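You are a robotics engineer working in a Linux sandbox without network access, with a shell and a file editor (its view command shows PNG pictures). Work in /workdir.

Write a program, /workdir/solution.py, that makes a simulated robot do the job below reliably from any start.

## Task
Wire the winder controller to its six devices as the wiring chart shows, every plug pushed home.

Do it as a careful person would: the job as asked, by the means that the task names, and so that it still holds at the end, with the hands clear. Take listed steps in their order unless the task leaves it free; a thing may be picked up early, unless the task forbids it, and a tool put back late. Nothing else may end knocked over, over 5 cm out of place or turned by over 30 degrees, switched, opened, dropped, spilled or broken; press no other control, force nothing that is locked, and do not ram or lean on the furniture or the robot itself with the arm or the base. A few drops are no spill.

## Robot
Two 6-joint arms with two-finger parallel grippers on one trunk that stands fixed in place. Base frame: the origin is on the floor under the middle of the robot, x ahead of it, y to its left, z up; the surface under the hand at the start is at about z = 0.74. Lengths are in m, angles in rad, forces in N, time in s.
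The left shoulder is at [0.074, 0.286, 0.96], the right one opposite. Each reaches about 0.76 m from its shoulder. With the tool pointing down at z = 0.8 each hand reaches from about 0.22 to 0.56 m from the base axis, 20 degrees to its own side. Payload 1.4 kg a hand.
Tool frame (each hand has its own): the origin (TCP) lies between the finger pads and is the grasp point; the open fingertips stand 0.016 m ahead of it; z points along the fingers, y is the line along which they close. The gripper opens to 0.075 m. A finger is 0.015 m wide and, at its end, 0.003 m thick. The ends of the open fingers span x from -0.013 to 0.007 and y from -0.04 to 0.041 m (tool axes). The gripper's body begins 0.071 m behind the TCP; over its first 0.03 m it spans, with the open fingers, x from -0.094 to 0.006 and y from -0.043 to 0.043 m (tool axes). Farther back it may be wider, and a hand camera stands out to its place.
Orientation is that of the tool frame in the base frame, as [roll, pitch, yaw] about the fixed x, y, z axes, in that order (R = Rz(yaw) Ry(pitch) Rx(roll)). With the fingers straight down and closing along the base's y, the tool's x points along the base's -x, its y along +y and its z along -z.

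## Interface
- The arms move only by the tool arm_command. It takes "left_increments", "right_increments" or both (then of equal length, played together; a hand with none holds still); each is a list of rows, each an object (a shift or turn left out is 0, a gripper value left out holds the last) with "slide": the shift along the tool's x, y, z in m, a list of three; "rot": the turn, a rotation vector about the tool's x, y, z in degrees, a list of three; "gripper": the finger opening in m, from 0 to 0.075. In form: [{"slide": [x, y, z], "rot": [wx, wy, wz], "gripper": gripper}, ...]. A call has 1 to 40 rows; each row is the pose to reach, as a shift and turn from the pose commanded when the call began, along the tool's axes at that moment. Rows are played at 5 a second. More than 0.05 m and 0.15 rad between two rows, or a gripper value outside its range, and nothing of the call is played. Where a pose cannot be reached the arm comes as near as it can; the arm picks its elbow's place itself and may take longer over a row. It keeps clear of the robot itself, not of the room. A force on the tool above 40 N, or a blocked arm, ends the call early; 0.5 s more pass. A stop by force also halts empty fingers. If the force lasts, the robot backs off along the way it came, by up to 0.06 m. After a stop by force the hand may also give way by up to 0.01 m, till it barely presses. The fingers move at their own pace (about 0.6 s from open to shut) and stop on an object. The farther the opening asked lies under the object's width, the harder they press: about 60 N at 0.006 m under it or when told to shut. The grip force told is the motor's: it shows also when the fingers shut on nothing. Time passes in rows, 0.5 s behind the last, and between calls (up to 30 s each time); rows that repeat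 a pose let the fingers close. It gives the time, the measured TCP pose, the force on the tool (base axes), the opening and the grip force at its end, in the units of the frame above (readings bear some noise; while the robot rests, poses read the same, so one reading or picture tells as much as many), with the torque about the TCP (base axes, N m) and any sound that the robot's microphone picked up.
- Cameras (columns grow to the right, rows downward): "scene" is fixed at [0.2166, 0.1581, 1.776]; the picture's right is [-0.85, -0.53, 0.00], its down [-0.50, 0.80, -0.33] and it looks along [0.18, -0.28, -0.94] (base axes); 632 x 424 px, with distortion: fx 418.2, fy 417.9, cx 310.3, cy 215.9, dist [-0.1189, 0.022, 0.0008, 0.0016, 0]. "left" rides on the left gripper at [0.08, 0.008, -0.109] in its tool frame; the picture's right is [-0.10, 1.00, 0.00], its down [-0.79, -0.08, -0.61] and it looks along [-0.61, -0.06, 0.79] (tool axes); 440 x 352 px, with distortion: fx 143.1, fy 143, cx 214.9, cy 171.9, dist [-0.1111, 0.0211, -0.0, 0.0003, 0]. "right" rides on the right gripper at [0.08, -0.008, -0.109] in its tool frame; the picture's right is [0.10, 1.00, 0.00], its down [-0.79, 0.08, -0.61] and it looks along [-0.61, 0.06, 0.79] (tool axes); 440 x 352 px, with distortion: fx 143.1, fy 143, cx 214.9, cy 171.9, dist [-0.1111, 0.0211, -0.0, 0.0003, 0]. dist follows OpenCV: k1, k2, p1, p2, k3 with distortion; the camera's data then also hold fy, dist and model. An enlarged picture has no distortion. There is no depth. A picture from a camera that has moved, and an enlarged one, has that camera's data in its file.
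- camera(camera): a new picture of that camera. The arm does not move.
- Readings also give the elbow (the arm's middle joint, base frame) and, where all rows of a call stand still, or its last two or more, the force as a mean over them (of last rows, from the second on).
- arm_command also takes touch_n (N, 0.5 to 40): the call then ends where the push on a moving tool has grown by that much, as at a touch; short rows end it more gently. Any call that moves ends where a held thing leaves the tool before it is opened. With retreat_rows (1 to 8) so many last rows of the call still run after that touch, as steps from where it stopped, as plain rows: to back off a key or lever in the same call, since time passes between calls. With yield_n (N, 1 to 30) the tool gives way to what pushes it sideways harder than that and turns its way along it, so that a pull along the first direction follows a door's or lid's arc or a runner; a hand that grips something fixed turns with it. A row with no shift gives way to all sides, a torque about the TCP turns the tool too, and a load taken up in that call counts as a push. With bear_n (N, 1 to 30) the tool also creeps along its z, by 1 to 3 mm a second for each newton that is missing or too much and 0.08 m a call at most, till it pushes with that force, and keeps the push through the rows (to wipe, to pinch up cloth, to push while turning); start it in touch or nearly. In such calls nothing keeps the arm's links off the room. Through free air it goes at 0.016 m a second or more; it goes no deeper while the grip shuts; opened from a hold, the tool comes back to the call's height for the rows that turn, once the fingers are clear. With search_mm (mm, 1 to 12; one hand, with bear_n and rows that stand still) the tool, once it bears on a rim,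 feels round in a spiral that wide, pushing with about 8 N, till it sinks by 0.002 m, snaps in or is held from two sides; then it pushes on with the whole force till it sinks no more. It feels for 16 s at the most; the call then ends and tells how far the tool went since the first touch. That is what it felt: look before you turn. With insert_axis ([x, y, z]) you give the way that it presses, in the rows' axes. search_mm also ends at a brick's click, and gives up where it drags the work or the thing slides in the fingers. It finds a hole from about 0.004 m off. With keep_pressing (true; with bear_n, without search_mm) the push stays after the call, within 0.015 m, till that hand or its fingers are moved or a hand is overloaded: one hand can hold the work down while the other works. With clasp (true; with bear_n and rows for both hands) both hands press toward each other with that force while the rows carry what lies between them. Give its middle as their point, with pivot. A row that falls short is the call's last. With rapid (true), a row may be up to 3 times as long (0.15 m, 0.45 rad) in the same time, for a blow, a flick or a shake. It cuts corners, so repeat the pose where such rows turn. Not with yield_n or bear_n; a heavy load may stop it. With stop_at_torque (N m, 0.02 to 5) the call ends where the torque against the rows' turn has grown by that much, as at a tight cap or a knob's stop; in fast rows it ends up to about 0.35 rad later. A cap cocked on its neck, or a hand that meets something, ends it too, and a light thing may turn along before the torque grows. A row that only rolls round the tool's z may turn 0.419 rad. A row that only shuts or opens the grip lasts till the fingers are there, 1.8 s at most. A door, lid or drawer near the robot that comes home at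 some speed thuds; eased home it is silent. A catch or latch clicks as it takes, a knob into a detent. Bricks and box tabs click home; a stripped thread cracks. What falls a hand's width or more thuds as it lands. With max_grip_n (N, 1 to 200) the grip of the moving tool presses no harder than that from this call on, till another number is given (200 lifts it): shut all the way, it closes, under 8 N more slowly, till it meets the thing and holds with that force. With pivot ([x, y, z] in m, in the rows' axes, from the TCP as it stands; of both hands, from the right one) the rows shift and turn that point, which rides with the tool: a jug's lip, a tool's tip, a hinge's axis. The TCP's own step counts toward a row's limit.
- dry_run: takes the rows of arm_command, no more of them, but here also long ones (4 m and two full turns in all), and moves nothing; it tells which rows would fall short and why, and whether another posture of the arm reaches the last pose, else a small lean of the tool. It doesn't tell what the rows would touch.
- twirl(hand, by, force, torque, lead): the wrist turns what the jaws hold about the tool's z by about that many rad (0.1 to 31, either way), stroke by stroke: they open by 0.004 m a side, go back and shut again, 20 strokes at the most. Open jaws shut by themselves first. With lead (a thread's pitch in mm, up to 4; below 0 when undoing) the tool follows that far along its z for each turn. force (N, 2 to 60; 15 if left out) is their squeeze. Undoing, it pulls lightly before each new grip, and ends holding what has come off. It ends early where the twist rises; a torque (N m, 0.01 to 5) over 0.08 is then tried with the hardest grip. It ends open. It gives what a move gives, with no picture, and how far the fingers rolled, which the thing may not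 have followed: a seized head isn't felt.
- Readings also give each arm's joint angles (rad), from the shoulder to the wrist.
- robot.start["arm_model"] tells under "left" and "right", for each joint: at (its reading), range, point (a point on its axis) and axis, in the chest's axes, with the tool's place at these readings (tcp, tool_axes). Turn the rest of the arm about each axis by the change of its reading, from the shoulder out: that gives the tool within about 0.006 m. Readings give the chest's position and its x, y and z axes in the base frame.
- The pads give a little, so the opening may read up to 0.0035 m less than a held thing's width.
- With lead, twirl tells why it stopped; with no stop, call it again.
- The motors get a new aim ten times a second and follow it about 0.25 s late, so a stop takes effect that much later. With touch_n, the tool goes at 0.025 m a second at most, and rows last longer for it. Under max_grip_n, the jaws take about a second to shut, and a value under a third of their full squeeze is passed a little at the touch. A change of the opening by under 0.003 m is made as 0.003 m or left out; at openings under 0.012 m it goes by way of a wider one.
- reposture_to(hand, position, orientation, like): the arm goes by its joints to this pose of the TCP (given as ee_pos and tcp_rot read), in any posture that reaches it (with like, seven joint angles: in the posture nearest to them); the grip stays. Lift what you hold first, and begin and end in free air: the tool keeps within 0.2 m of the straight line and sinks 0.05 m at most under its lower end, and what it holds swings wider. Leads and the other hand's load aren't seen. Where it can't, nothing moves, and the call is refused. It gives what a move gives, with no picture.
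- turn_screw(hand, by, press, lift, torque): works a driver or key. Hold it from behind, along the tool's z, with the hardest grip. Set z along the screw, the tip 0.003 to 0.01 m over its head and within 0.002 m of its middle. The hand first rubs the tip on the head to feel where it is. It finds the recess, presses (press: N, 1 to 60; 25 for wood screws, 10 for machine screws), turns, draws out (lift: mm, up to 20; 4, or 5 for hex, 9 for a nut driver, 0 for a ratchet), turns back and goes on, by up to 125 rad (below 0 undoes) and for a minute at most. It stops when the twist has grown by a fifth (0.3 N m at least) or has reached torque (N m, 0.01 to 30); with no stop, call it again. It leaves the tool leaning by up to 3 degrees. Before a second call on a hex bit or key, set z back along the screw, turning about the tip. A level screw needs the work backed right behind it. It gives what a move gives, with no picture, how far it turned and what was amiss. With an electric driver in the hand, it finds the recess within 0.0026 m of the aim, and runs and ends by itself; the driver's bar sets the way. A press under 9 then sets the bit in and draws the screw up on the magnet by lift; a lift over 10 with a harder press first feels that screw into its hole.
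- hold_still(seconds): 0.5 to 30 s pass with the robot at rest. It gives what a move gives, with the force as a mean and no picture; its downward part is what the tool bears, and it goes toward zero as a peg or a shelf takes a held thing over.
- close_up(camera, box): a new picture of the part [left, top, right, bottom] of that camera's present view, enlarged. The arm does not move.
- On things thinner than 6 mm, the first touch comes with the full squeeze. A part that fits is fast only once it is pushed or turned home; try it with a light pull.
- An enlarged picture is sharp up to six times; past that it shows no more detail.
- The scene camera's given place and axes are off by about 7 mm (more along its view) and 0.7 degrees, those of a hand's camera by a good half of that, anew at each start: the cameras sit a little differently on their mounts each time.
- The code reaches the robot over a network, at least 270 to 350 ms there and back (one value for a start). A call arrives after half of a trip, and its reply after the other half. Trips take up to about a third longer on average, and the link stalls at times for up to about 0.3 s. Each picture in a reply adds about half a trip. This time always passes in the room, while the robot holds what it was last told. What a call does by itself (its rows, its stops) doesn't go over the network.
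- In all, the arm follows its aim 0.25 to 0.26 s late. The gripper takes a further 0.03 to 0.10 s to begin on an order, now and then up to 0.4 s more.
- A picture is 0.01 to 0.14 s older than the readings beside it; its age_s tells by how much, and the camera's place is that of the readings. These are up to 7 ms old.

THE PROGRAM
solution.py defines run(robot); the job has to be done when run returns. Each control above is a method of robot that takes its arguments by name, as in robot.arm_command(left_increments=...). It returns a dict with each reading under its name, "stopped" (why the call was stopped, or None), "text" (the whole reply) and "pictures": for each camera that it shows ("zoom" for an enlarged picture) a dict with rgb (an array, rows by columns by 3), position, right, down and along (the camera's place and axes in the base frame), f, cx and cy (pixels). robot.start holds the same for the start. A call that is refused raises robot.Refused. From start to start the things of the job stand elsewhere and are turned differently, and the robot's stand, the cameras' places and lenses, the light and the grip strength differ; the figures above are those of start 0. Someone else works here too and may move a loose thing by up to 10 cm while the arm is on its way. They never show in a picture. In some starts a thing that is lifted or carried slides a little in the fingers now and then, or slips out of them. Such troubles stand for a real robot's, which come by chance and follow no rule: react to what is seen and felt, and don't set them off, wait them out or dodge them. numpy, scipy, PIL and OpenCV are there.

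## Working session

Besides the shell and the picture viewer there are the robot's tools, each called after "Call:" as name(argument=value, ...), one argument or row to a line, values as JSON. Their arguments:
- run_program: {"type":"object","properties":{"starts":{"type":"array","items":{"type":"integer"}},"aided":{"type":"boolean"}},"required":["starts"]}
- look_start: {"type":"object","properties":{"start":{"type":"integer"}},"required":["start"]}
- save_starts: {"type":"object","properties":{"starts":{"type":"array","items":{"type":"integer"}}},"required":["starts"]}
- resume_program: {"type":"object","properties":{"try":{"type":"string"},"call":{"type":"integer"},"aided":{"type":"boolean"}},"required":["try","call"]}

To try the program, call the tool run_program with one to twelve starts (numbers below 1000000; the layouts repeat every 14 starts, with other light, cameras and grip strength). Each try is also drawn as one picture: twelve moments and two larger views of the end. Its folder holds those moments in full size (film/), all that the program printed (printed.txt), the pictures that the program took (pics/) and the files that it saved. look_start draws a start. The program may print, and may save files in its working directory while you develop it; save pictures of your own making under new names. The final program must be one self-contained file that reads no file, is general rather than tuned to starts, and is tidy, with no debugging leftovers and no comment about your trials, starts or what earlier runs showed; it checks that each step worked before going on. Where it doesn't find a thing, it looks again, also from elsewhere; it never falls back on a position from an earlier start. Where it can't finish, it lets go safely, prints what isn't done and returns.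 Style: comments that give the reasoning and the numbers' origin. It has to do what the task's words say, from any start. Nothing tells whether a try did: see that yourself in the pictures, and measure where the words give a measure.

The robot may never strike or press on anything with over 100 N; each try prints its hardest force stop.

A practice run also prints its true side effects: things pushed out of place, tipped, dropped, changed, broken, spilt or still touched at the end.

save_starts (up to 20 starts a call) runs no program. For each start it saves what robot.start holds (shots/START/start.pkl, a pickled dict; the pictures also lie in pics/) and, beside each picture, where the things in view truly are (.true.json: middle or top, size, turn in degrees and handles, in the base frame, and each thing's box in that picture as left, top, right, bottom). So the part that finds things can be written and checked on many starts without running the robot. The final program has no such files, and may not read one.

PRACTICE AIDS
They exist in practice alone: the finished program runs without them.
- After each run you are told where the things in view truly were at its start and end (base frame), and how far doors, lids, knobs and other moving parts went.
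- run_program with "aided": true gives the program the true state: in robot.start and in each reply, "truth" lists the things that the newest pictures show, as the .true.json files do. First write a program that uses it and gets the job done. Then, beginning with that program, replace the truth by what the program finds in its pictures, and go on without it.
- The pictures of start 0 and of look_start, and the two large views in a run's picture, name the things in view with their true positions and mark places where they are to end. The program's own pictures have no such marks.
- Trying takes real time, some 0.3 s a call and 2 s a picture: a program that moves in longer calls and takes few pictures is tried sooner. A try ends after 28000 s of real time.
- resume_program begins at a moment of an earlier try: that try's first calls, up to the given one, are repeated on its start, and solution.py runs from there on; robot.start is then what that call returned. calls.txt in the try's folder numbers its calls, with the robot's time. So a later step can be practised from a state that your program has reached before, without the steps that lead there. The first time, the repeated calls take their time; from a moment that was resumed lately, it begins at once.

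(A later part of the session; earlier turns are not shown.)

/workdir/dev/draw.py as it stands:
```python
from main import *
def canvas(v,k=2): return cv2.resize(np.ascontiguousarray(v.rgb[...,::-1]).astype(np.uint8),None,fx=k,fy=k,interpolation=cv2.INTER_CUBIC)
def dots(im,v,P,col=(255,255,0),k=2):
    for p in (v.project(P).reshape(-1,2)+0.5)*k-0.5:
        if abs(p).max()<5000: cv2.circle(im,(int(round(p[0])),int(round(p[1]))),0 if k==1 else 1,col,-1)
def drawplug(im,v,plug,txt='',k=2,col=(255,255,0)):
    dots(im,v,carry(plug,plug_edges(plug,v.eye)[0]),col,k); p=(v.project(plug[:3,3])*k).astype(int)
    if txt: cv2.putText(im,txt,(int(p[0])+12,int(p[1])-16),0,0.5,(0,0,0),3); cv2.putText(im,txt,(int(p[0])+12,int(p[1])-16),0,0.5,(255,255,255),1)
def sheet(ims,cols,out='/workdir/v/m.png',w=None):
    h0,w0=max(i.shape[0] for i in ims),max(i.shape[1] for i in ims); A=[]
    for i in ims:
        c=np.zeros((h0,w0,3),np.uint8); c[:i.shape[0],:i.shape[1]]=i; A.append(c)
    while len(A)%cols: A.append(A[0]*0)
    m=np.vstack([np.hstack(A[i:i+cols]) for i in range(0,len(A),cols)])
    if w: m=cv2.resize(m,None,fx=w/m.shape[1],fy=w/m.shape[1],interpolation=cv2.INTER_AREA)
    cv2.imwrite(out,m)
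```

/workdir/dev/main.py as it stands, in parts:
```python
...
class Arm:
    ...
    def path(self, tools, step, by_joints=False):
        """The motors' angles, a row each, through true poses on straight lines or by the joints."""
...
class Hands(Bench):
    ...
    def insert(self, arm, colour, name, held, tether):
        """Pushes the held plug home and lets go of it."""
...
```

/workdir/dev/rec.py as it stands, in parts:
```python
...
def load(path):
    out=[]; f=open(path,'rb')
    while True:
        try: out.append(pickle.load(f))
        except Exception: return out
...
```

```bash
cd /workdir && cat src/40_plugs.py && cat solution.py && cat dev/devrun.py dev/ck.py dev/rec.py && ls runs/017_start0 && cat runs/017_start0/log.txt | head -150
```

```text
# ---- Plugs in pictures -------------------------------------------------------------------
# Hue and half its range, in degrees; the bench is green, at about 140.
HUES = {"red": (358, 13), "orange": (23, 11), "yellow": (49, 14), "blue": (213, 20), "purple": (272, 33)}
COLOURS = [*HUES, "white"]
# The plug's radius along its axis, the cord included, for telling what it hides.
PROFILE = np.array([(-0.05, CORD_RADIUS + 0.001), (TAIL, CONE_RADII[0]), (BARREL_REAR - 1e-5, CONE_RADII[1]),
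                    (BARREL_REAR, BARREL_RADIUS), (BARREL_FRONT, BARREL_RADIUS), (BARREL_FRONT + 1e-5, NUT_RADIUS),
                    (NUT_FRONT, NUT_RADIUS), (NUT_FRONT + 1e-5, PIN_RADIUS), (PIN_TIP, PIN_RADIUS)])


def colour_masks(rgb):
    """Which pixels have each lead's colour, and which the grey of metal or the bench's green."""
    hue, saturation, value = cv2.split(cv2.cvtColor(cv2.GaussianBlur(rgb, (0, 0), 0.8) / 255, cv2.COLOR_RGB2HSV))
    masks = {name: (np.abs((hue - middle + 180) % 360 - 180) < half) & (saturation > 0.3) & (value > 0.15)
             for name, (middle, half) in HUES.items()}
    masks["bench"] = (np.abs(hue - 140) < 30) & (saturation > 0.3)
    bench = np.median(value[masks["bench"]]) if masks["bench"].any() else 0.5
    masks["grey"] = (saturation < 0.3) & (value > 0.5 * bench)
    masks["white"] = (saturation < 0.22) & (value > 1.2 * bench)
    return masks


def hull_mask(view, solids, margin=0):
    """The pixels covered by convex solids, each given by its corners."""
    mask = np.zeros(view.rgb.shape[:2], np.uint8)
    for corners in solids:
        if (carry(inverse(view.camera), corners)[:, 2] > 0.02).all():
            cv2.fillConvexPoly(mask, cv2.convexHull(np.round(view.project(corners)).astype(np.int32)), 1)
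    return cv2.dilate(mask, np.ones((2 * margin + 1,) * 2)) > 0


def finger_mask(view, margin=2):
    sections = carry(view.tool, finger_sections(view.width))
    return hull_mask(view, np.concatenate([sections[:, 1:], sections[:, :-1]], 2).reshape(-1, 8, 3), margin)


def pick_pixels(view, mask, pixels, outside=False):
    rows, columns = (np.clip(np.round(pixels[..., k]).astype(int), 0, mask.shape[1 - k] - 1) for k in (1, 0))
    return np.where(view.inside(pixels), mask[rows, columns], outside)


def facing(plug, eye):
    """The plug's frame, rolled so that its z points toward the eye."""
    axis = plug[..., :3, 0]
    across = unit(np.cross(eye - plug[..., :3, 3], axis))
    return pose(np.stack([axis, across, np.cross(axis, across)], -1), plug[..., :3, 3])


def surface(along, radius, angles):
    """Points round the axis in a facing frame; angle 0 faces the eye."""
    along, radius, angles = np.broadcast_arrays(np.reshape(along, (-1, 1)), np.reshape(radius, (-1, 1)), angles)
    return np.stack([along, radius * np.sin(angles), radius * np.cos(angles)], -1).reshape(-1, 3)


PROBES = {"barrel": surface([-0.015, -0.01, -0.005, 0, 0.005], BARREL_RADIUS, np.radians([-50, 0, 50])),
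          "cone": surface([-0.031, -0.026, -0.022], [CORD_RADIUS, 0.004, 0.005], [0.0]),
          "nut": surface([0.0105, 0.014], NUT_RADIUS, np.radians([-45, 0, 45])),
          "pin": surface([0.02, 0.025], PIN_RADIUS, [0.0]),
          "beside": surface([-0.027, -0.014, -0.005, 0.004], [0.0095, 0.011, 0.011, 0.011], np.radians([-90, 90]))}


def plug_likeness(view, colour, plugs):
    """0 to 1 for each of the poses: a coloured barrel and cone, a grey nut and pin, and nothing like it beside."""
    frames = facing(plugs, view.eye)[..., None, :, :]
    pixels = {part: view.project(carry(frames, points)) for part, points in PROBES.items()}
    light = {part: sample(view.rgb[..., 1], pixels[part]) for part in pixels}
    score = 1.0
    for part, where in pixels.items():
        coloured = pick_pixels(view, view.masks[colour], where)
        if colour == "white" and part != "barrel":     # the nut is a duller white
            coloured &= light[part] > 0.83 * np.median(light["barrel"], -1, keepdims=True)
        good = {"barrel": coloured, "cone": coloured, "beside": ~coloured}.get(
            part, pick_pixels(view, view.masks["grey"], where) & ~coloured)
        shown = ~pick_pixels(view, view.masks["fingers"], where, outside=True)
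        # A hidden probe counts as half a hit.
        share = np.where(shown, good, 0.5).mean(-1)
        score = score * {"barrel": share ** 2, "cone": 0.5 + share / 2, "pin": 0.7 + 0.3 * share}.get(part, share)
    return score


def masks_of(view):
    if not hasattr(view, "masks"):
        view.masks = dict(colour_masks(view.rgb), fingers=finger_mask(view))
    return view.masks


def find_plugs(view, colour, hidden):
    """Plugs of a colour that lie on the bench, as (likeness, frame); hidden masks the pixels of other things."""
    mask = cv2.morphologyEx((masks_of(view)[colour] & ~hidden).astype(np.uint8), cv2.MORPH_CLOSE, np.ones((3, 3)))
    depth = cv2.distanceTransform(mask, cv2.DIST_L2, 5)
    rows, columns = np.nonzero((depth > 2.5) & (depth == cv2.dilate(depth, np.ones((5, 5)))))
    places = view.on_level(np.column_stack([columns, rows]), LYING_Z)
    radii = depth[rows, columns] * view.pixel_size(places)
    found, tried = [], []
    for k in np.argsort(-radii):
        # A barrel is 8 mm in radius, a cord 2; farther off than 0.55 m a plug is too small to judge.
        if (0.005 < radii[k] < 0.013 and norm(places[k] - view.eye) < 0.55
                and all(norm(places[k] - other) > 0.007 for other in tried)):
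            tried.append(places[k])
            axes = level(np.radians(np.arange(0, 360, 7.5)))[:, None]
            plugs = frame(places[k] + axes * np.linspace(-0.006, 0.016, 12)[:, None], axes).reshape(-1, 4, 4)
            scores = plug_likeness(view, colour, plugs)
            best = plugs[scores > 0.97 * scores.max()] if scores.max() > 0.3 else []
            if len(best):
                found.append((scores.max(), frame(best[:, :3, 3].mean(0), unit(best[:, :3, 0].mean(0)))))
    plugs = []
    for score, plug in sorted(found, key=lambda item: -item[0]):
        if all(norm(plug[:3, 3] - other[:3, 3]) > 0.016 for _, other in plugs):
            plugs.append((score, plug))
    return plugs


def alike(plug, other):
    """Whether two sightings are of a plug that hasn't moved, within what a view from above can tell."""
    distance, angle = gap(plug, other)
    return distance < 0.015 and angle < rad(20)


def plug_edges(plug, eye):
    """Points on the edges of a plug that the eye can see, and points just beyond them along those edges."""
    seen_from = facing(plug, eye)
    eye = carry(inverse(seen_from), eye)
    points, ahead = [], []
    for first, last, count in ((1, 2, 5), (3, 4, 12), (5, 6, 3), (7, 8, 4)):       # outlines of the four parts
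        along, radius = np.linspace(PROFILE[first], PROFILE[last], count + 2).T
        slope = (radius[-1] - radius[0]) / (along[-1] - along[0])
        angle = math.acos(np.clip((radius[0] + slope * (eye[0] - along[0])) / eye[2], -1, 1))
        points.append(surface(along[1:-1], radius[1:-1], [-angle, angle]))
        ahead.append(surface(along[2:], radius[2:], [-angle, angle]))
    for along, radius in ((BARREL_REAR, BARREL_RADIUS), (BARREL_FRONT, BARREL_RADIUS if eye[0] < 0 else NUT_RADIUS),
                          (NUT_FRONT, NUT_RADIUS), (PIN_TIP - 0.0007, PIN_RADIUS - 0.0002)):
        points.append(surface(along, radius, CIRCLE))
        ahead.append(surface(along, radius, CIRCLE + 0.02))
    points, ahead = np.concatenate(points), np.concatenate(ahead)
    sight = points + unit(eye - points) * np.arange(0.001, 0.04, 0.001)[:, None, None]
    seen = (norm(sight[..., 1:]) > np.interp(sight[..., 0], *PROFILE.T, right=0) - 0.0001).all(0)
    local = inverse(plug) @ seen_from
    return carry(local, points[seen]), carry(local, ahead[seen])


def fit_plug(view, plug, expected, spread):
    """Fits a plug's frame to the edges in a view; also gives the share of its edges that were found.

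    It is drawn toward the expected frame, by the spread of the shift (x, y, z) and the turn (y, z) in that frame.
    """
    image = cv2.GaussianBlur(view.rgb, (0, 0), 0.7)
    millimetre = 0.001 / view.pixel_size(plug[:3, 3])

    def moved(numbers):
        return expected @ pose(turn(np.r_[0, numbers[3:]]), numbers[:3])

    start = inverse(expected) @ plug
    numbers, share = np.r_[start[:3, 3], -math.asin(start[2, 0]), heading_of(start[:3, 0])], 0.0
    for reach in (2.5, 2.0, 1.5, 1.0, 0.8, 0.8):   # mm to each side of where an edge should be
        points, ahead = plug_edges(moved(numbers), view.eye)
        pixels = view.project(carry(moved(numbers), points))
        normals = unit(view.project(carry(moved(numbers), ahead)) - pixels) @ [[0, 1], [-1, 0]]
        shown = ~pick_pixels(view, masks_of(view)["fingers"], pixels, outside=True)
        if shown.sum() < 25:
            return plug, 0.0
        points, pixels, normals = points[shown], pixels[shown], normals[shown]
        steps = np.linspace(-1, 1, 41)[:, None] * max(reach * millimetre, 2.0)
        strength = norm(np.gradient(sample(image, pixels + steps[..., None] * normals), steps[:, 0], axis=0))
        # The strongest change of colour across the edge counts, a near one more than a far one.
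        peak = (strength * (1 - 0.5 * (steps / steps[-1]) ** 2)).argmax(0)
        height = np.take_along_axis(strength, peak[None], 0)[0]
        weight = (np.abs(steps - steps[peak, 0]) < 2) * np.maximum(strength - 0.7 * height, 0) + 1e-9
        offsets = (steps * weight).sum(0) / weight.sum(0) / millimetre
        trust = np.clip(height / 8, 0, 1) * (peak % 40 > 0)
        slopes = np.column_stack([dot(view.project(carry(moved(numbers + 1e-5 * change), points)) - pixels, normals)
                                  for change in np.eye(5)]) / 1e-5 / millimetre
        step = np.zeros(5)
        for _ in range(6):
            # Neighbouring points err together, so each counts as less sure (0.6 mm) than it is.
            weight = trust / (1 + ((offsets - slopes @ step) / (0.35 * reach)) ** 2) / 0.6 ** 2
            step = np.linalg.solve((slopes.T * weight) @ slopes + np.diag(spread ** -2.0),
                                   (slopes.T * weight) @ offsets - numbers / spread ** 2)
        numbers = numbers + step
        share = np.mean((np.abs(offsets - slopes @ step) < max(0.45, 0.7 / millimetre)) & (trust > 0.4))
    return moved(numbers), float(share)


def fit_lying(view, plug):
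    # It may rest on a cord or a base plate, and the arm's calibration is good to about 2 mm.
    lying = frame(np.r_[plug[:2, 3], LYING_Z], level(heading_of(plug[:3, 0])))
    return fit_plug(view, plug, lying, np.array([0.02, 0.02, 0.002, 0.04, 0.5]))


def plug_solids(plug, margin=0.0005):
    """Corners of convex solids that cover a plug: pin, nut and barrel, cone and the start of the cord."""
    parts = ((NUT_FRONT, PIN_TIP, PIN_RADIUS), (BARREL_REAR, NUT_FRONT, NUT_RADIUS), (-0.04, BARREL_REAR, CONE_RADII[1]))
    return [carry(plug, surface([rear, front], radius + margin, CIRCLE[::3])) for rear, front, radius in parts]


def fit_socket(view, row, socket, hidden):
    """A socket's frame shifted within its face onto the ring as seen, and the correlation (up to 1)."""
    step, half, play = 0.0002, 100, 30             # a patch 40 mm across that may be shifted by 6 mm
    z, y = np.mgrid[-half - play:half + play + 1, -half - play:half + play + 1] * step
    radius = np.hypot(y, z)
    # The light parts: round the hole and outside the controller's dark ring, or the device's white ring.
    light = ((radius > 0.0056) & (radius < 0.0096) | (radius > RING_RADIUS[row]) if row == "controller"
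             else (radius > 0.0094) & (radius < RING_RADIUS[row]))
    pattern = cv2.GaussianBlur(light.astype(np.float32), (0, 0), 2)
    y, z, radius = (grid[play:-play, play:-play] for grid in (y, z, radius))
    pixels = view.project(carry(socket, np.stack([0 * y, y, z], -1)))
    shown = (~pick_pixels(view, hidden, pixels, outside=True) & (radius < half * step)).astype(np.float32)
    if shown.mean() < 0.05:
        return socket, 0.0
    patch = np.log(sample(view.rgb @ np.float32([0.2, 0.2, 0.6]), pixels) + 25).astype(np.float32)
    scores = np.nan_to_num(cv2.matchTemplate(pattern, patch, cv2.TM_CCOEFF_NORMED, mask=shown), posinf=0)
    best = np.unravel_index(scores.argmax(), scores.shape)
    return socket @ pose(np.eye(3), [0, (play - best[1]) * step, (play - best[0]) * step]), float(scores.max())


import sys
sys.path.insert(0,'/workdir/dev')
from devrun import *
def run(robot):
    robot=rec.Rec(robot); rec.quiet()
    J=fresh(ck.load('/workdir/runs/015_start0/survey.ck',robot)); robot.n=32
    FILMING[0]='red'
    for k in range(2):
        J.step(); ck.save(J,f's{k}')
    J.look_round()
import sys
sys.path.insert(0,'/workdir/dev')
import main
from main import *
import rec,pickle,ck
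np.set_printoptions(precision=4,suppress=True,linewidth=250)
_f=[None]
def DEBUG(v,tag,**k):
    if _f[0] is None: _f[0]=open('views.pkl','wb')
    pickle.dump((tag,v.rgb.astype(np.uint8),v.camera,v.tool,v.f,v.centre,v.width,k),_f[0]); _f[0].flush()
main.DEBUG=DEBUG
CH={'yellow':(0,'left',2),'orange':(1,'left',0),'purple':(2,'left',1),'white':(3,'right',0),'blue':(4,'right',1),'red':(5,'right',2)}
WIRING={c:(('controller',k),(row,j)) for c,(k,row,j) in CH.items()}
FILMING=[False]
def FILM(job,tag):
    if FILMING[0]:
        r=job.robot.camera(camera='scene'); print('   film',tag,[(t['name'],t['centre']) for t in r.get('truth',[]) if FILMING[0] in t['name']])
main.FILM=FILM
def fresh(J):
    from collections import Counter
    for k,v in dict(cords={},wiring=WIRING,pushes={},misses=[],setbacks=Counter()).items():
        if not hasattr(J,k): setattr(J,k,v)
    return J
import pickle,os,numpy as np
def save(job,name):
    r=job.robot; job.robot=None
    for a in job.arms: a.robot=None
    views=job.cell.views; job.cell.views=[]
    pickle.dump(job,open(name+'.ck','wb')); job.cell.views=views
    job.robot=r
    for a in job.arms: a.robot=r
    print('checkpoint',name,'after call',getattr(r,'n',None))
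def load(path,robot):
    job=pickle.load(open(path,'rb')); job.robot=robot
    for a in job.arms: a.robot=robot
    return job
import pickle,sys,time,zlib
class Rec:
    """Records every call and reply."""
    def __init__(s,robot,name='calls.pkl'):
        s._r=robot; s.start=robot.start; s.Refused=robot.Refused; s.n=0; s._f=open(name,'wb'); pickle.dump(('start',{},robot.start,0),s._f)
    def __getattr__(s,k):
        if k.startswith('__'): raise AttributeError(k)
        def f(**kw):
            t=time.time(); r=getattr(s._r,k)(**kw); s.n+=1
            pickle.dump((k,kw,r,time.time()-t),s._f); s._f.flush(); return r
        return f
def load(path):
    out=[]; f=open(path,'rb')
    while True:
        try: out.append(pickle.load(f))
        except Exception: return out
def quiet():
    sys.stdout=open('log.txt','w',buffering=1)
calls.pkl
calls.txt
film
film.png
log.txt
pics
printed.txt
s0.ck
s1.ck
solution.py
views.pkl
    red (np.float64(1.5), 'right', ('right', 2), array([ 0.291, -0.36 ]))
    orange (np.float64(5.4), 'right', ('left', 0), array([0.32 , 0.205]))
    yellow (np.float64(9.4), 'left', ('left', 2), array([0.402, 0.046]))
    blue (np.float64(4.9), 'right', ('right', 1), array([ 0.513, -0.287]))
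    purple (np.float64(8.1), 'right', ('left', 1), array([0.468, 0.001]))
    white (np.float64(2.0), 'right', ('right', 0), array([0.403, 0.192]))
Connection red right cost 1.5 [35.  0.  0.] False ('right', 2) [ 0.291 -0.36 ] -92 spot [0.3044 0.0393 0.7483] t 31.4
  plug [ 287.4 -358.5  747.8] moved [-3.7  2.   1.8]
  down [-0.7 -0.   0.5] short -0.7 width 14.9
  in hand [ 0.3 -0.1  0.1] [ 0.  -0.3  0.3] 0.86 0.0149
   film lay [('red lead', [0.311, -0.306, 1.041]), ('red plug', [0.298, -0.259, 0.812]), ('red plug', [0.362, -0.353, 1.258])]
   film lay [('red lead', [0.315, 0.036, 1.038]), ('red plug', [0.311, 0.002, 0.806]), ('red plug', [0.344, 0.093, 1.258])]
   film lay [('red lead', [0.315, 0.031, 0.999]), ('red plug', [0.315, -0.007, 0.768]), ('red plug', [0.347, 0.092, 1.217])]
   film lay [('red lead', [0.223, -0.104, 0.852]), ('red plug', [0.285, -0.027, 0.748]), ('red plug', [0.336, -0.246, 0.918])]
   film lay [('red lead', [0.272, -0.178, 0.757]), ('red plug', [0.286, 0.016, 0.748]), ('red plug', [0.343, -0.376, 0.811])]
  in hand [-0.4 -0.2  0.2] [-0.   0.1  0.3] 0.89 0.0149
  socket [ 0.  -1.2  0. ] 0.95 tip [-9.4  1.   0.8]
  press 8: tip [7.  0.6 1.2] rot [ 0.4 -0.3  0.5] F [-10.    4.1  -0.4]  
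  press 16: tip [12.4  1.   1.8] rot [ 0.3 -0.8  0.3] F [-16.6  -5.4   0.9]  
  press 19: tip [13.1  1.1  2.1] rot [-0.1 -0.8 -0. ] F [-18.6  -3.3  -0.2]  
  press 22: tip [14.2  1.5  2.4] rot [ 0.1 -1.  -0. ] F [-19.9   3.3  -0.2]  
  press 26: tip [15.2  1.8  2.9] rot [ 0.3 -1.2 -0.1] F [-22.9   2.7  -3.1]  
  press 0: tip [5.9 0.1 0.7] rot [ 0.8 -0.4 -1. ] F [ 5.6  1.2 -3.7]  
  in hand [ 1.1 -0.4 -0.3] [0.  0.1 0. ] 0.88 0.0149
  socket [0.  0.2 0.2] 0.93 tip [-10.8  -0.6  -0.9]
  press 8: tip [7.4 0.4 1.1] rot [ 0.  -0.4  0.3] F [-9.6  2.6  1. ]  
  press 16: tip [12.2  1.   1.7] rot [ 0.1 -0.9  0.2] F [-17.2  -1.    0.6]  
  press 19: tip [13.3  0.9  1.9] rot [-0.1 -1.1  0.4] F [-20.5  -2.1  -1.6]  
  press 22: tip [14.6  1.1  2.5] rot [ 0.1 -1.2 -0. ] F [-21.7  -2.2  -1. ]  
  press 26: tip [16.   1.2  2.5] rot [ 0.2 -1.4 -0.1] F [-24.9   1.3  -0.3]  
  press 0: tip [7.7 0.3 0.4] rot [ 0.5 -0.4 -1. ] F [ 5.   0.1 -0.8]  
  in hand [ 0.2 -0.4  0.1] [ 0.   0.1 -0.1] 0.85 0.0149
  socket [ 0.  -0.2  0.2] 0.93 tip [-9.9 -1.  -0.6]
  press 8: tip [6.6 0.9 0.9] rot [ 0.1 -0.4  0.3] F [-8.7  2.5 -2. ]  
  press 16: tip [12.2  1.5  1.7] rot [ 0.1 -1.   0.1] F [-16.9  -4.1  -0.2]  
  press 19: tip [13.1  1.4  1.9] rot [ 0.2 -1.1  0.1] F [-19.1   0.7  -2.6]  
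  press 22: tip [14.1  1.4  2.4] rot [ 0.2 -1.3 -0.1] F [-20.3   1.3  -4.5]  
  press 26: tip [15.2  1.5  2.7] rot [ 0.4 -1.4 -0.3] F [-23.2   0.5  -4.7]  
  press 0: tip [7.  0.5 0.3] rot [ 0.6 -0.4 -1.1] F [ 5.4  2.8 -3.3]  
  in hand [ 0.4 -0.3 -0.1] [-0.   0.2  0.1] 0.89 0.0149
  socket [ 0.  -0.2  0. ] 0.93 tip [-9.6  0.1 -1.2]
  press 8: tip [7.  1.1 0.9] rot [-0.  -0.7  0.3] F [-8.9 -3.2  0.5]  
  press 16: tip [12.5  1.5  1.7] rot [ 0.1 -1.   0.2] F [-17.6   1.   -2.5]  
  press 19: tip [13.4  1.6  1.9] rot [ 0.1 -1.   0.3] F [-18.2   0.9  -4. ]  
  press 22: tip [14.4  1.7  2.2] rot [ 0.4 -1.1 -0.2] F [-21.4   2.2  -4.7]  
  press 26: tip [16.   1.9  2.5] rot [ 0.4 -1.3 -0.1] F [-25.8   3.2  -3. ]  
  press 0: tip [6.5 0.3 0.4] rot [ 0.6 -0.7 -1.2] F [ 5.  -1.3 -2.6]  
TROUBLE the red plug did not go home
checkpoint s0 after call 97
    red (np.float64(0.4), 'right', ('right', 2), array([0.264, 0.136]))
    orange (np.float64(3.5), 'right', ('left', 0), array([0.322, 0.213]))
    yellow (np.float64(10.3), 'left', ('left', 2), array([0.402, 0.053]))
    blue (np.float64(4.0), 'right', ('right', 1), array([ 0.516, -0.286]))
    purple (np.float64(7.1), 'right', ('left', 1), array([0.467, 0.008]))
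    white (np.float64(0.9), 'right', ('right', 0), array([0.405, 0.2  ]))
Connection white right cost 0.9 [35.  0.  0.] False ('right', 0) [0.405 0.2  ] 93 spot [ 0.364  -0.0012  0.7483] t 203.7
  plug [402.5 200.1 749.5] moved [-2.2 -0.3  1.1]
  down [2.2 2.3 1.2] short 0.9 width 14.9
  in hand [-1.6  0.  -1. ] [0.  0.4 0.2] 0.97 0.0149
   film lay [('red lead', [0.318, -0.092, 0.743]), ('red plug', [0.262, 0.134, 0.748]), ('red plug', [0.335, -0.322, 0.748])]
   film lay [('red lead', [0.318, -0.092, 0.743]), ('red plug', [0.262, 0.134, 0.748]), ('red plug', [0.335, -0.322, 0.748])]
   film lay [('red lead', [0.318, -0.092, 0.743]), ('red plug', [0.262, 0.134, 0.748]), ('red plug', [0.335, -0.322, 0.748])]
   film lay [('red lead', [0.318, -0.092, 0.743]), ('red plug', [0.262, 0.134, 0.748]), ('red plug', [0.335, -0.322, 0.748])]
   film lay [('red lead', [0.318, -0.092, 0.743]), ('red plug', [0.262, 0.134, 0.748]), ('red plug', [0.335, -0.322, 0.748])]
  in hand [ 0.5 -0.5 -0.1] [0.  0.1 0.1] 0.97 0.0149
  socket [ 0.  -0.2  1.2] 0.92 tip [-8.4 -0.5 -1.4]
  press 8: tip [ 4.9 -1.1 -2.1] rot [-1.  -0.1  0.3] F [-10.1   3.1  -0.5]  
  press 16: tip [ 8.3 -1.6 -1.3] rot [-0.9 -0.4  0.2] F [-18.4   1.2  -1.6]  
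  press 19: tip [ 9.6 -1.5 -1.1] rot [-0.9 -0.5  0.2] F [-19.9   4.2  -1.6]  
  press 22: tip [10.7 -1.4 -0.5] rot [-0.8 -0.7  0. ] F [-23.    3.5  -2. ]  
  press 26: tip [12.6 -1.4 -0.5] rot [-0.6 -0.9 -0.1] F [-25.6  -2.1  -2.1]  
  press 0: tip [-0.9 -3.2 -3.6] rot [-0.5  1.  -0.4] F [ 0.3  0.3 -0.6]  
  in hand [-0.1 -0.3 -0.2] [-0.   0.2 -0. ] 0.99 0.0149
  socket [ 0.   0.2 -0.2] 0.91 tip [-8.6 -0.9 -2.2]
  press 8: tip [7.4 0.2 1.1] rot [-0.4 -0.9  0.1] F [-9.1 -1.3 -0.8]  
  press 16: tip [14.5  0.   1.7] rot [-0.1 -1.4 -0.3] F [-16.4   4.7   0.6]  
  press 19: tip [15.8 -0.2  2. ] rot [-0.  -1.6 -0.4] F [-18.2  -0.4  -2.3]  
  press 22: tip [17.5 -0.2  2.4] rot [ 0.3 -1.7 -0.3] F [-21.3   3.7  -0.3]  
  press 26: tip [20.  -0.4  3.2] rot [ 0.1 -1.9 -0.7] F [-24.   -4.9  -2.9]  
  press 0: tip [7.4 0.  0.6] rot [ 0.4 -0.5 -1.1] F [ 3.7  3.5 -3.2]  
  in hand [-0.1 -0.1  0.2] [-0.   0.7 -0.1] 0.99 0.0149
  socket [0.  0.4 0.4] 0.96 tip [5.4 0.4 0.5]
  press 8: tip [11.  -0.3  1.2] rot [-0.1 -1.  -0. ] F [-8.4  5.7 -0.1]  
  press 16: tip [14.6 -0.6  1.7] rot [-0.2 -1.5  0. ] F [-17.   -1.8  -1.3]  
  press 19: tip [15.9 -0.4  2.1] rot [-0.2 -1.5  0. ] F [-18.4   1.   -1.1]  
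  press 22: tip [17.1 -0.7  2.1] rot [ 0.1 -1.6 -0.4] F [-20.5  -1.7  -1.1]  
  press 26: tip [19.5 -0.9  2.8] rot [-0.2 -1.7 -0.7] F [-24.1  -5.2  -3.7]  
  press 0: tip [ 7.1 -1.3  0.2] rot [ 0.4 -0.5 -0.8] F [ 3.5 -3.8 -3. ]  
  in hand [ 0.6 -0.2  0.3] [0.  0.4 0. ] 0.97 0.0149
  socket [ 0.  -1.4 -0.2] 0.94 tip [ 5.4 -1.1 -0.5]
  press 8: tip [10.9  1.1  1.1] rot [ 0.  -1.3 -0.3] F [-8.8 -2.   0.6]  
  press 16: tip [14.6  0.8  2. ] rot [-0.1 -1.7 -0.2] F [-17.    2.2  -1. ]  
  press 19: tip [15.8  1.1  2.4] rot [ 0.  -1.8 -0.2] F [-19.3   5.5  -1.5]  
  press 22: tip [17.3  0.8  2.5] rot [-0.1 -1.8 -0.2] F [-21.8   4.2  -1.4]  
  press 26: tip [19.4  0.8  3.2] rot [ 0.1 -2.1 -0.4] F [-24.8   2.   -2.9]  
  press 0: tip [7.5 0.7 0.4] rot [ 0.9 -0.7 -0.8] F [ 2.5  4.6 -0.9]  
TROUBLE the white plug did not go home
checkpoint s1 after call 161
```

```bash
cd /workdir && cat dev/t33.py; cat dev/showv.py; cat runs/017_start0/printed.txt | head -40; python3 - <<'E'
import sys; sys.path.insert(0,'dev')
import rec
L=rec.load('runs/017_start0/calls.pkl')
for i,(k,kw,r,t) in enumerate(L):
    if i and 100<i<122:
        print(i+32,k,len(kw.get('right_increments',[])),r.get('time'),r.get('heard'),r.get('stopped'),[(t['name'],t['centre']) for t in r.get('truth',[]) if 'white' in t['name']])
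print(L[108][2]['text'][:3000])
E
```

```text
from devrun import *
def show(run,ckf,calls,off):
    J=ck.load(f'/workdir/runs/{run}/{ckf}',None); C=rec.load(f'/workdir/runs/{run}/calls.pkl'); a=J.right
    for n0,ns in calls:
        a.note(C[n0-off][2]); T0=a.tool; j0=a.joints; print(run,n0,'joints',j0)
        for n in ns:
            r=C[n-off][2]; a.note(r); T=a.tool; h=level(heading_of(-T0[:3,0])); F=frame(T0[:3,3],h)[:3,:3]
            print('  ',n,'d',((T[:3,3]-T0[:3,3])@F*1000).round(1),'rot',np.degrees(turn_vector(T[:3,:3]@T0[:3,:3].T)@F).round(1),'F',(a.force@F).round(1),'M',(np.array(r['right_torque'])@F).round(2),'grip',r['right_gripper_force'],r['right_gripper_width'],r.get('heard',''))
show('015_start0','survey.ck',[(41,(43,44,45)),(55,(57,58,59)),(74,(76,77,78))],0)
show('015_start5','survey.ck',[(83,(85,86,87))],0)
show('017_start0','s0.ck',[(57,range(59,66)),(130,range(132,140))],32)
import sys,pickle; sys.path.insert(0,'/workdir/dev')
from draw import *
BGR=dict(red=(80,80,255),orange=(0,160,255),yellow=(0,255,255),blue=(255,180,80),purple=(255,80,255),white=(255,255,255))
def mk(rec):
    tag,rgb,cam,tool,f,c,w,k=rec
    v=View.__new__(View); v.rgb=rgb.astype(np.float32); v.camera,v.tool,v.f,v.centre,v.width,v.dist=cam,tool,f,c,w,np.zeros(5); return tag,v,k
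def show(recs,cols=3,w=1600,out='/workdir/v/m.png'):
    ims=[]
    for r in recs:
        tag,v,k=mk(r); im=canvas(v)
        if 'plug' in k: drawplug(im,v,k['plug'])
        if 'socket' in k:
            for r_ in (0.0056,0.0094,0.0132,0.0177): dots(im,v,carry(k['socket'],surface(0,r_,CIRCLE)),(255,0,255))
        for c,P in k.get('cords',{}).items():
            if len(P):
                G=P.copy(); G[:,2]=BENCH_Z; dots(im,v,G[P[:,2]>RAISED_Z],BGR[c]); dots(im,v,P,(0,0,0))
        for c,L in k.get('lying',{}).items():
            for p in L: drawplug(im,v,p,c[0])
        for p in k.get('crossings',[]): cv2.circle(im,tuple(int(x) for x in v.project(p)*2),25,(0,0,255),2)
        cv2.putText(im,tag,(5,25),0,0.9,(255,255,0),2); ims.append(im)
    sheet(ims,cols,out,w)
if __name__=='__main__':
    import rec; V=rec.load(sys.argv[1]); a=sys.argv[2:]; V=[(f'{i} '+v[0],*v[1:]) for i,v in enumerate(V)]
    sel=a[1] if len(a)>1 else ':'
    V=V[slice(*[int(x) if x else None for x in sel.split(':')])] if ':' in sel else [V[int(x)] for x in sel.split(',')] if sel[0].isdigit() else [v for v in V if sel in v[0]]
    if len(a)>2: V=V[slice(*[int(x) if x else None for x in a[2].split(':')])]
    show(V,int(a[0]) if a else 3,w=int(a[3]) if len(a)>3 else 1600)
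133 arm_command 3 265.7 None None [('white lead', [0.408, -0.234, 0.756])]
134 arm_command 3 267.3 None None [('white lead', [0.408, -0.234, 0.756])]
135 arm_command 3 268.8 None None [('white lead', [0.408, -0.234, 0.756])]
136 arm_command 3 270.2 None None [('white lead', [0.408, -0.234, 0.756])]
137 arm_command 6 272.3 None None [('white lead', [0.41, -0.234, 0.756])]
138 arm_command 2 273.6 None None [('white lead', [0.413, -0.234, 0.755])]
139 arm_command 2 274.8 None None [('white lead', [0.413, -0.234, 0.754])]
140 close_up 0 None None None [('white lead', [0.413, -0.234, 0.754])]
141 arm_command 28 282.0 None None [('white lead', [0.413, -0.233, 0.755])]
142 arm_command 4 283.8 None None [('white lead', [0.413, -0.233, 0.755])]
143 arm_command 3 285.3 None None [('white lead', [0.413, -0.233, 0.755])]
144 arm_command 3 286.8 None None [('white lead', [0.413, -0.233, 0.755])]
145 arm_command 3 288.3 None None [('white lead', [0.412, -0.233, 0.755])]
146 arm_command 6 290.4 None None [('white lead', [0.413, -0.234, 0.755])]
147 arm_command 2 291.7 None None [('white lead', [0.413, -0.234, 0.754])]
148 arm_command 2 293.0 None None [('white lead', [0.413, -0.234, 0.754])]
149 close_up 0 None None None [('white lead', [0.413, -0.234, 0.754])]
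150 arm_command 40 302.4 None None [('white lead', [0.413, -0.233, 0.755])]
151 arm_command 4 304.0 None None [('white lead', [0.413, -0.233, 0.755])]
152 arm_command 4 305.8 None None [('white lead', [0.413, -0.233, 0.755])]
153 arm_command 3 307.3 None None [('white lead', [0.413, -0.233, 0.755])]
3.86 times; it has an f, cx and cy of its own
```

```bash
cd /workdir && python3 - <<'E'
import sys; sys.path.insert(0,'dev')
import rec
V=rec.load('runs/017_start0/views.pkl'); print([(i,v[0]) for i,v in enumerate(V)])
L=rec.load('runs/017_start0/calls.pkl')
for i in (100,101): print(L[i][2]['text'][:2500]); print('---')
E
python3 dev/t33.py; ls runs/017_start0/film; cat runs/017_start0/calls.txt | tail -5
```

```text
[(0, 'top'), (1, 'top'), (2, 'hover'), (3, 'held'), (4, 'held'), (5, 'near'), (6, 'held'), (7, 'near'), (8, 'held'), (9, 'near'), (10, 'held'), (11, 'near'), (12, 'top'), (13, 'top'), (14, 'hover'), (15, 'held'), (16, 'held'), (17, 'near'), (18, 'held'), (19, 'near'), (20, 'held'), (21, 'near'), (22, 'held'), (23, 'near'), (24, 'top'), (25, 'top')]
time: 264.2
left_ee_pos: [0.2486, 0.4551, 1.0009]
left_tcp_rot: [-3.11, -0.015, -2.597]
left_wrist_force: [0.1, 0.5, 0.2]
left_torque: [0.05, 0.05, 0.02]
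left_gripper_width: 0.0751
left_gripper_force: 0.0
left_joint angles: [-0.682, 0.079, 0.0, 1.663, 1.419, 1.541, -0.14]
left_elbow: [0.092, 0.3259, 1.223]
right_ee_pos: [0.5148, -0.413, 0.7908]
right_tcp_rot: [3.133, 0.604, 1.536]
right_wrist_force: [-1.2, 9.1, -0.8]
right_torque: [-0.06, 0.01, -0.03]
right_gripper_width: 0.0149
right_gripper_force: 60.0
right_joint angles: [-0.12, 0.878, 0.0, 1.351, 0.845, 2.171, 1.461]
right_elbow: [0.281, -0.3268, 1.1289]
right joints allow a turn about the tool's z of: [0.524, -3.665]
chest position: [0.0, 0.0, 0.9601]
chest axes: [[1.0, 0.0, 0.0], [0.0, 1.0, -0.0002], [0.0, 0.0002, 1.0]]
---
time: 265.7
left_ee_pos: [0.2486, 0.4551, 1.0009]
left_tcp_rot: [-3.11, -0.015, -2.597]
left_wrist_force: [0.0, 1.0, 1.0]
left_mean force: [0.11, -0.04, -0.2]
left_torque: [-0.01, 0.0, 0.03]
left_gripper_width: 0.0751
left_gripper_force: 0.2
left_joint angles: [-0.682, 0.079, 0.0, 1.663, 1.419, 1.541, -0.14]
left_elbow: [0.092, 0.3259, 1.223]
right_ee_pos: [0.515, -0.4198, 0.7912]
right_tcp_rot: [3.124, 0.611, 1.524]
right_wrist_force: [4.9, 16.3, 0.6]
right_mean force: [5.79, 16.35, -0.24]
right_torque: [-0.13, -0.05, -0.06]
right_gripper_width: 0.0149
right_gripper_force: 60.1
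right_joint angles: [-0.133, 0.874, 0.0, 1.356, 0.831, 2.178, 1.456]
right_elbow: [0.281, -0.3289, 1.129]
right joints allow a turn about the tool's z of: [0.524, -3.665]
chest position: [0.0, 0.0001, 0.9601]
chest axes: [[1.0, 0.0, 0.0], [0.0, 1.0, -0.0004], [0.0, 0.0004, 1.0]]
---
015_start0 41 joints [-0.12   0.574  1.899  0.604  2.122  1.459]
   43 d [18.1  1.4  3.2] rot [ 0.9 -1.  -0.2] F [-7.3  2.5 -1.9] M [-0.03 -0.04 -0.02] grip 60.0 0.0148 
   44 d [25.3  1.5  3.1] rot [ 1.1 -1.5 -0.7] F [-15.4  -1.9   0.1] M [ 0.14  0.01 -0.01] grip 60.2 0.0148 snap
   45 d [16.8  1.8  1.9] rot [ 1.  -1.  -1.1] F [ 5.7 -3.5 -2.6] M [-0.05  0.24  0.14] grip 59.7 0.0148 
015_start0 55 joints [0.25  0.641 1.841 0.061 1.676 0.227]
   57 d [17.5 -2.6  5. ] rot [-0.3 -0.6 -0.2] F [-14.5  -1.1   0.5] M [-0.03 -0.06 -0.06] grip 60.2 0.0149 
   58 d [24.6 -2.6  5.8] rot [-0.  -1.3 -0.7] F [-24.9  -1.    2.2] M [ 0.   -0.16 -0.04] grip 60.0 0.0149 snap
   59 d [19.4  1.5  3.4] rot [ 0.4 -1.6 -0.3] F [ 7.8  1.7 -3.7] M [-0.02  0.06  0.06] grip 60.0 0.0149 
015_start0 74 joints [ 0.922  1.066  1.031  0.37   1.342 -0.66 ]
   76 d [18.1  0.4 -6.1] rot [1.2 0.4 0.4] F [-14.3   7.6   0. ] M [-0.02 -0.06  0.09] grip 59.9 0.0149 
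   77 d [25.6  0.1 -4.4] rot [ 0.9 -0.5  0.6] F [-17.9   6.1   0.1] M [-0.06  0.06 -0.05] grip 60.2 0.0149 snap
   78 d [16.  -3.5 -7.3] rot [-0.4 -0.4  0.2] F [ 2.  -1.  -2.4] M [-0.03  0.04 -0.14] grip 60.0 0.0149 
015_start5 83 joints [0.01  0.414 2.126 0.614 2.128 1.712]
   85 d [16.4  1.9  0.7] rot [ 0.2 -0.4 -0.9] F [-10.5   2.   -0.6] M [ 0.   -0.01 -0.06] grip 55.1 0.015 
   86 d [23.7  2.8  0.6] rot [ 0.8 -0.6 -1.3] F [-16.6   1.7  -1.2] M [0.09 0.   0.07] grip 55.2 0.0148 snap
   87 d [15.7  0.6 -0.8] rot [ 0.1 -1.1 -2. ] F [ 4.4 -3.3 -1.5] M [0.04 0.09 0.08] grip 55.3 0.0148 
017_start0 57 joints [-0.134  0.307  2.32   0.433  2.14   1.449]
   59 d [16.  -1.6  0. ] rot [ 0.3 -0.2  0.2] F [-10.    4.1  -0.4] M [-0.03 -0.14  0.  ] grip 59.9 0.0149 
   60 d [21.3 -1.1  0. ] rot [ 0.2 -0.7 -0. ] F [-16.6  -5.5   0.9] M [ 0.13 -0.02 -0.08] grip 60.0 0.0149 
   61 d [22.  -0.7  0.3] rot [-0.3 -0.7 -0.3] F [-18.5  -3.5  -0.2] M [ 0.13  0.   -0.03] grip 59.9 0.0149 
   62 d [23.  -0.3  0.6] rot [-0.  -0.9 -0.3] F [-19.9   3.1  -0.2] M [ 0.08  0.12 -0.01] grip 60.3 0.0149 
   63 d [24.1  0.2  1. ] rot [ 0.2 -1.1 -0.4] F [-23.    2.4  -3.1] M [0.05 0.24 0.05] grip 60.2 0.0149 
   64 d [13.5 -0.5 -0.5] rot [ 0.7 -0.2 -1.1] F [ 5.6  1.2 -3.7] M [-0.07  0.24  0.1 ] grip 60.2 0.0149 
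   65 d [-18.   -1.2  -1.3] rot [ 0.1  0.2 -0.2] F [ 1.7 -5.4  1.1] M [-0.05 -0.05  0.06] grip 60.0 0.0149 
017_start0 130 joints [-0.093  0.874  1.361  0.859  2.154  1.504]
   132 d [15.7  1.1  2.1] rot [-0.4 -1.   0.4] F [-9.1 -1.4 -0.8] M [-0.01 -0.06 -0.03] grip 60.0 0.0149 
   133 d [22.4  1.3  2.4] rot [ 0.  -1.4 -0. ] F [-16.4   4.5   0.6] M [ 0.05 -0.13 -0.06] grip 60.1 0.0149 
   134 d [23.7  1.2  2.6] rot [ 0.  -1.6 -0.1] F [-18.2  -0.6  -2.3] M [ 0.1  -0.01 -0.02] grip 60.7 0.0149 
   135 d [25.4  1.1  2.9] rot [ 0.3 -1.7 -0. ] F [-21.3   3.4  -0.3] M [ 0.07  0.04 -0.06] grip 59.5 0.0149 
   136 d [26.8  1.3  3.3] rot [ 0.1 -1.9 -0.2] F [-24.   -5.2  -2.9] M [0.22 0.12 0.  ] grip 60.0 0.0149 
   137 d [13.2  2.4  1.9] rot [ 0.6 -0.5 -0.6] F [ 3.7  3.5 -3.2] M [-0.05  0.13  0.08] grip 59.8 0.0149 
   138 d [9.8 2.3 0.5] rot [ 0.5 -2.5 -2. ] F [ 9.8 -1.4 -5.7] M [0.08 0.49 0.33] grip 60.2 0.0149 
   139 d [11.2  2.8  0.6] rot [ 0.2 -2.6 -0.6] F [4.5 2.2 0. ] M [-0.01  0.05  0.03] grip 60.6 0.0149 
00_65s.png
01_85s.png
02_100s.png
03_103s.png
04_121s.png
05_149s.png
06_179s.png
07_212s.png
08_227s.png
09_235s.png
10_282s.png
11_330s.png
161 320.8 s arm_command
162 325.2 s arm_command
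163 325.6 s close_up
164 329.1 s arm_command
165 329.6 s close_up
```

```bash
cd /workdir && python3 dev/showv.py runs/017_start0/views.pkl 2 19,21,5,25 : 2000
```

```text
(no output)
```

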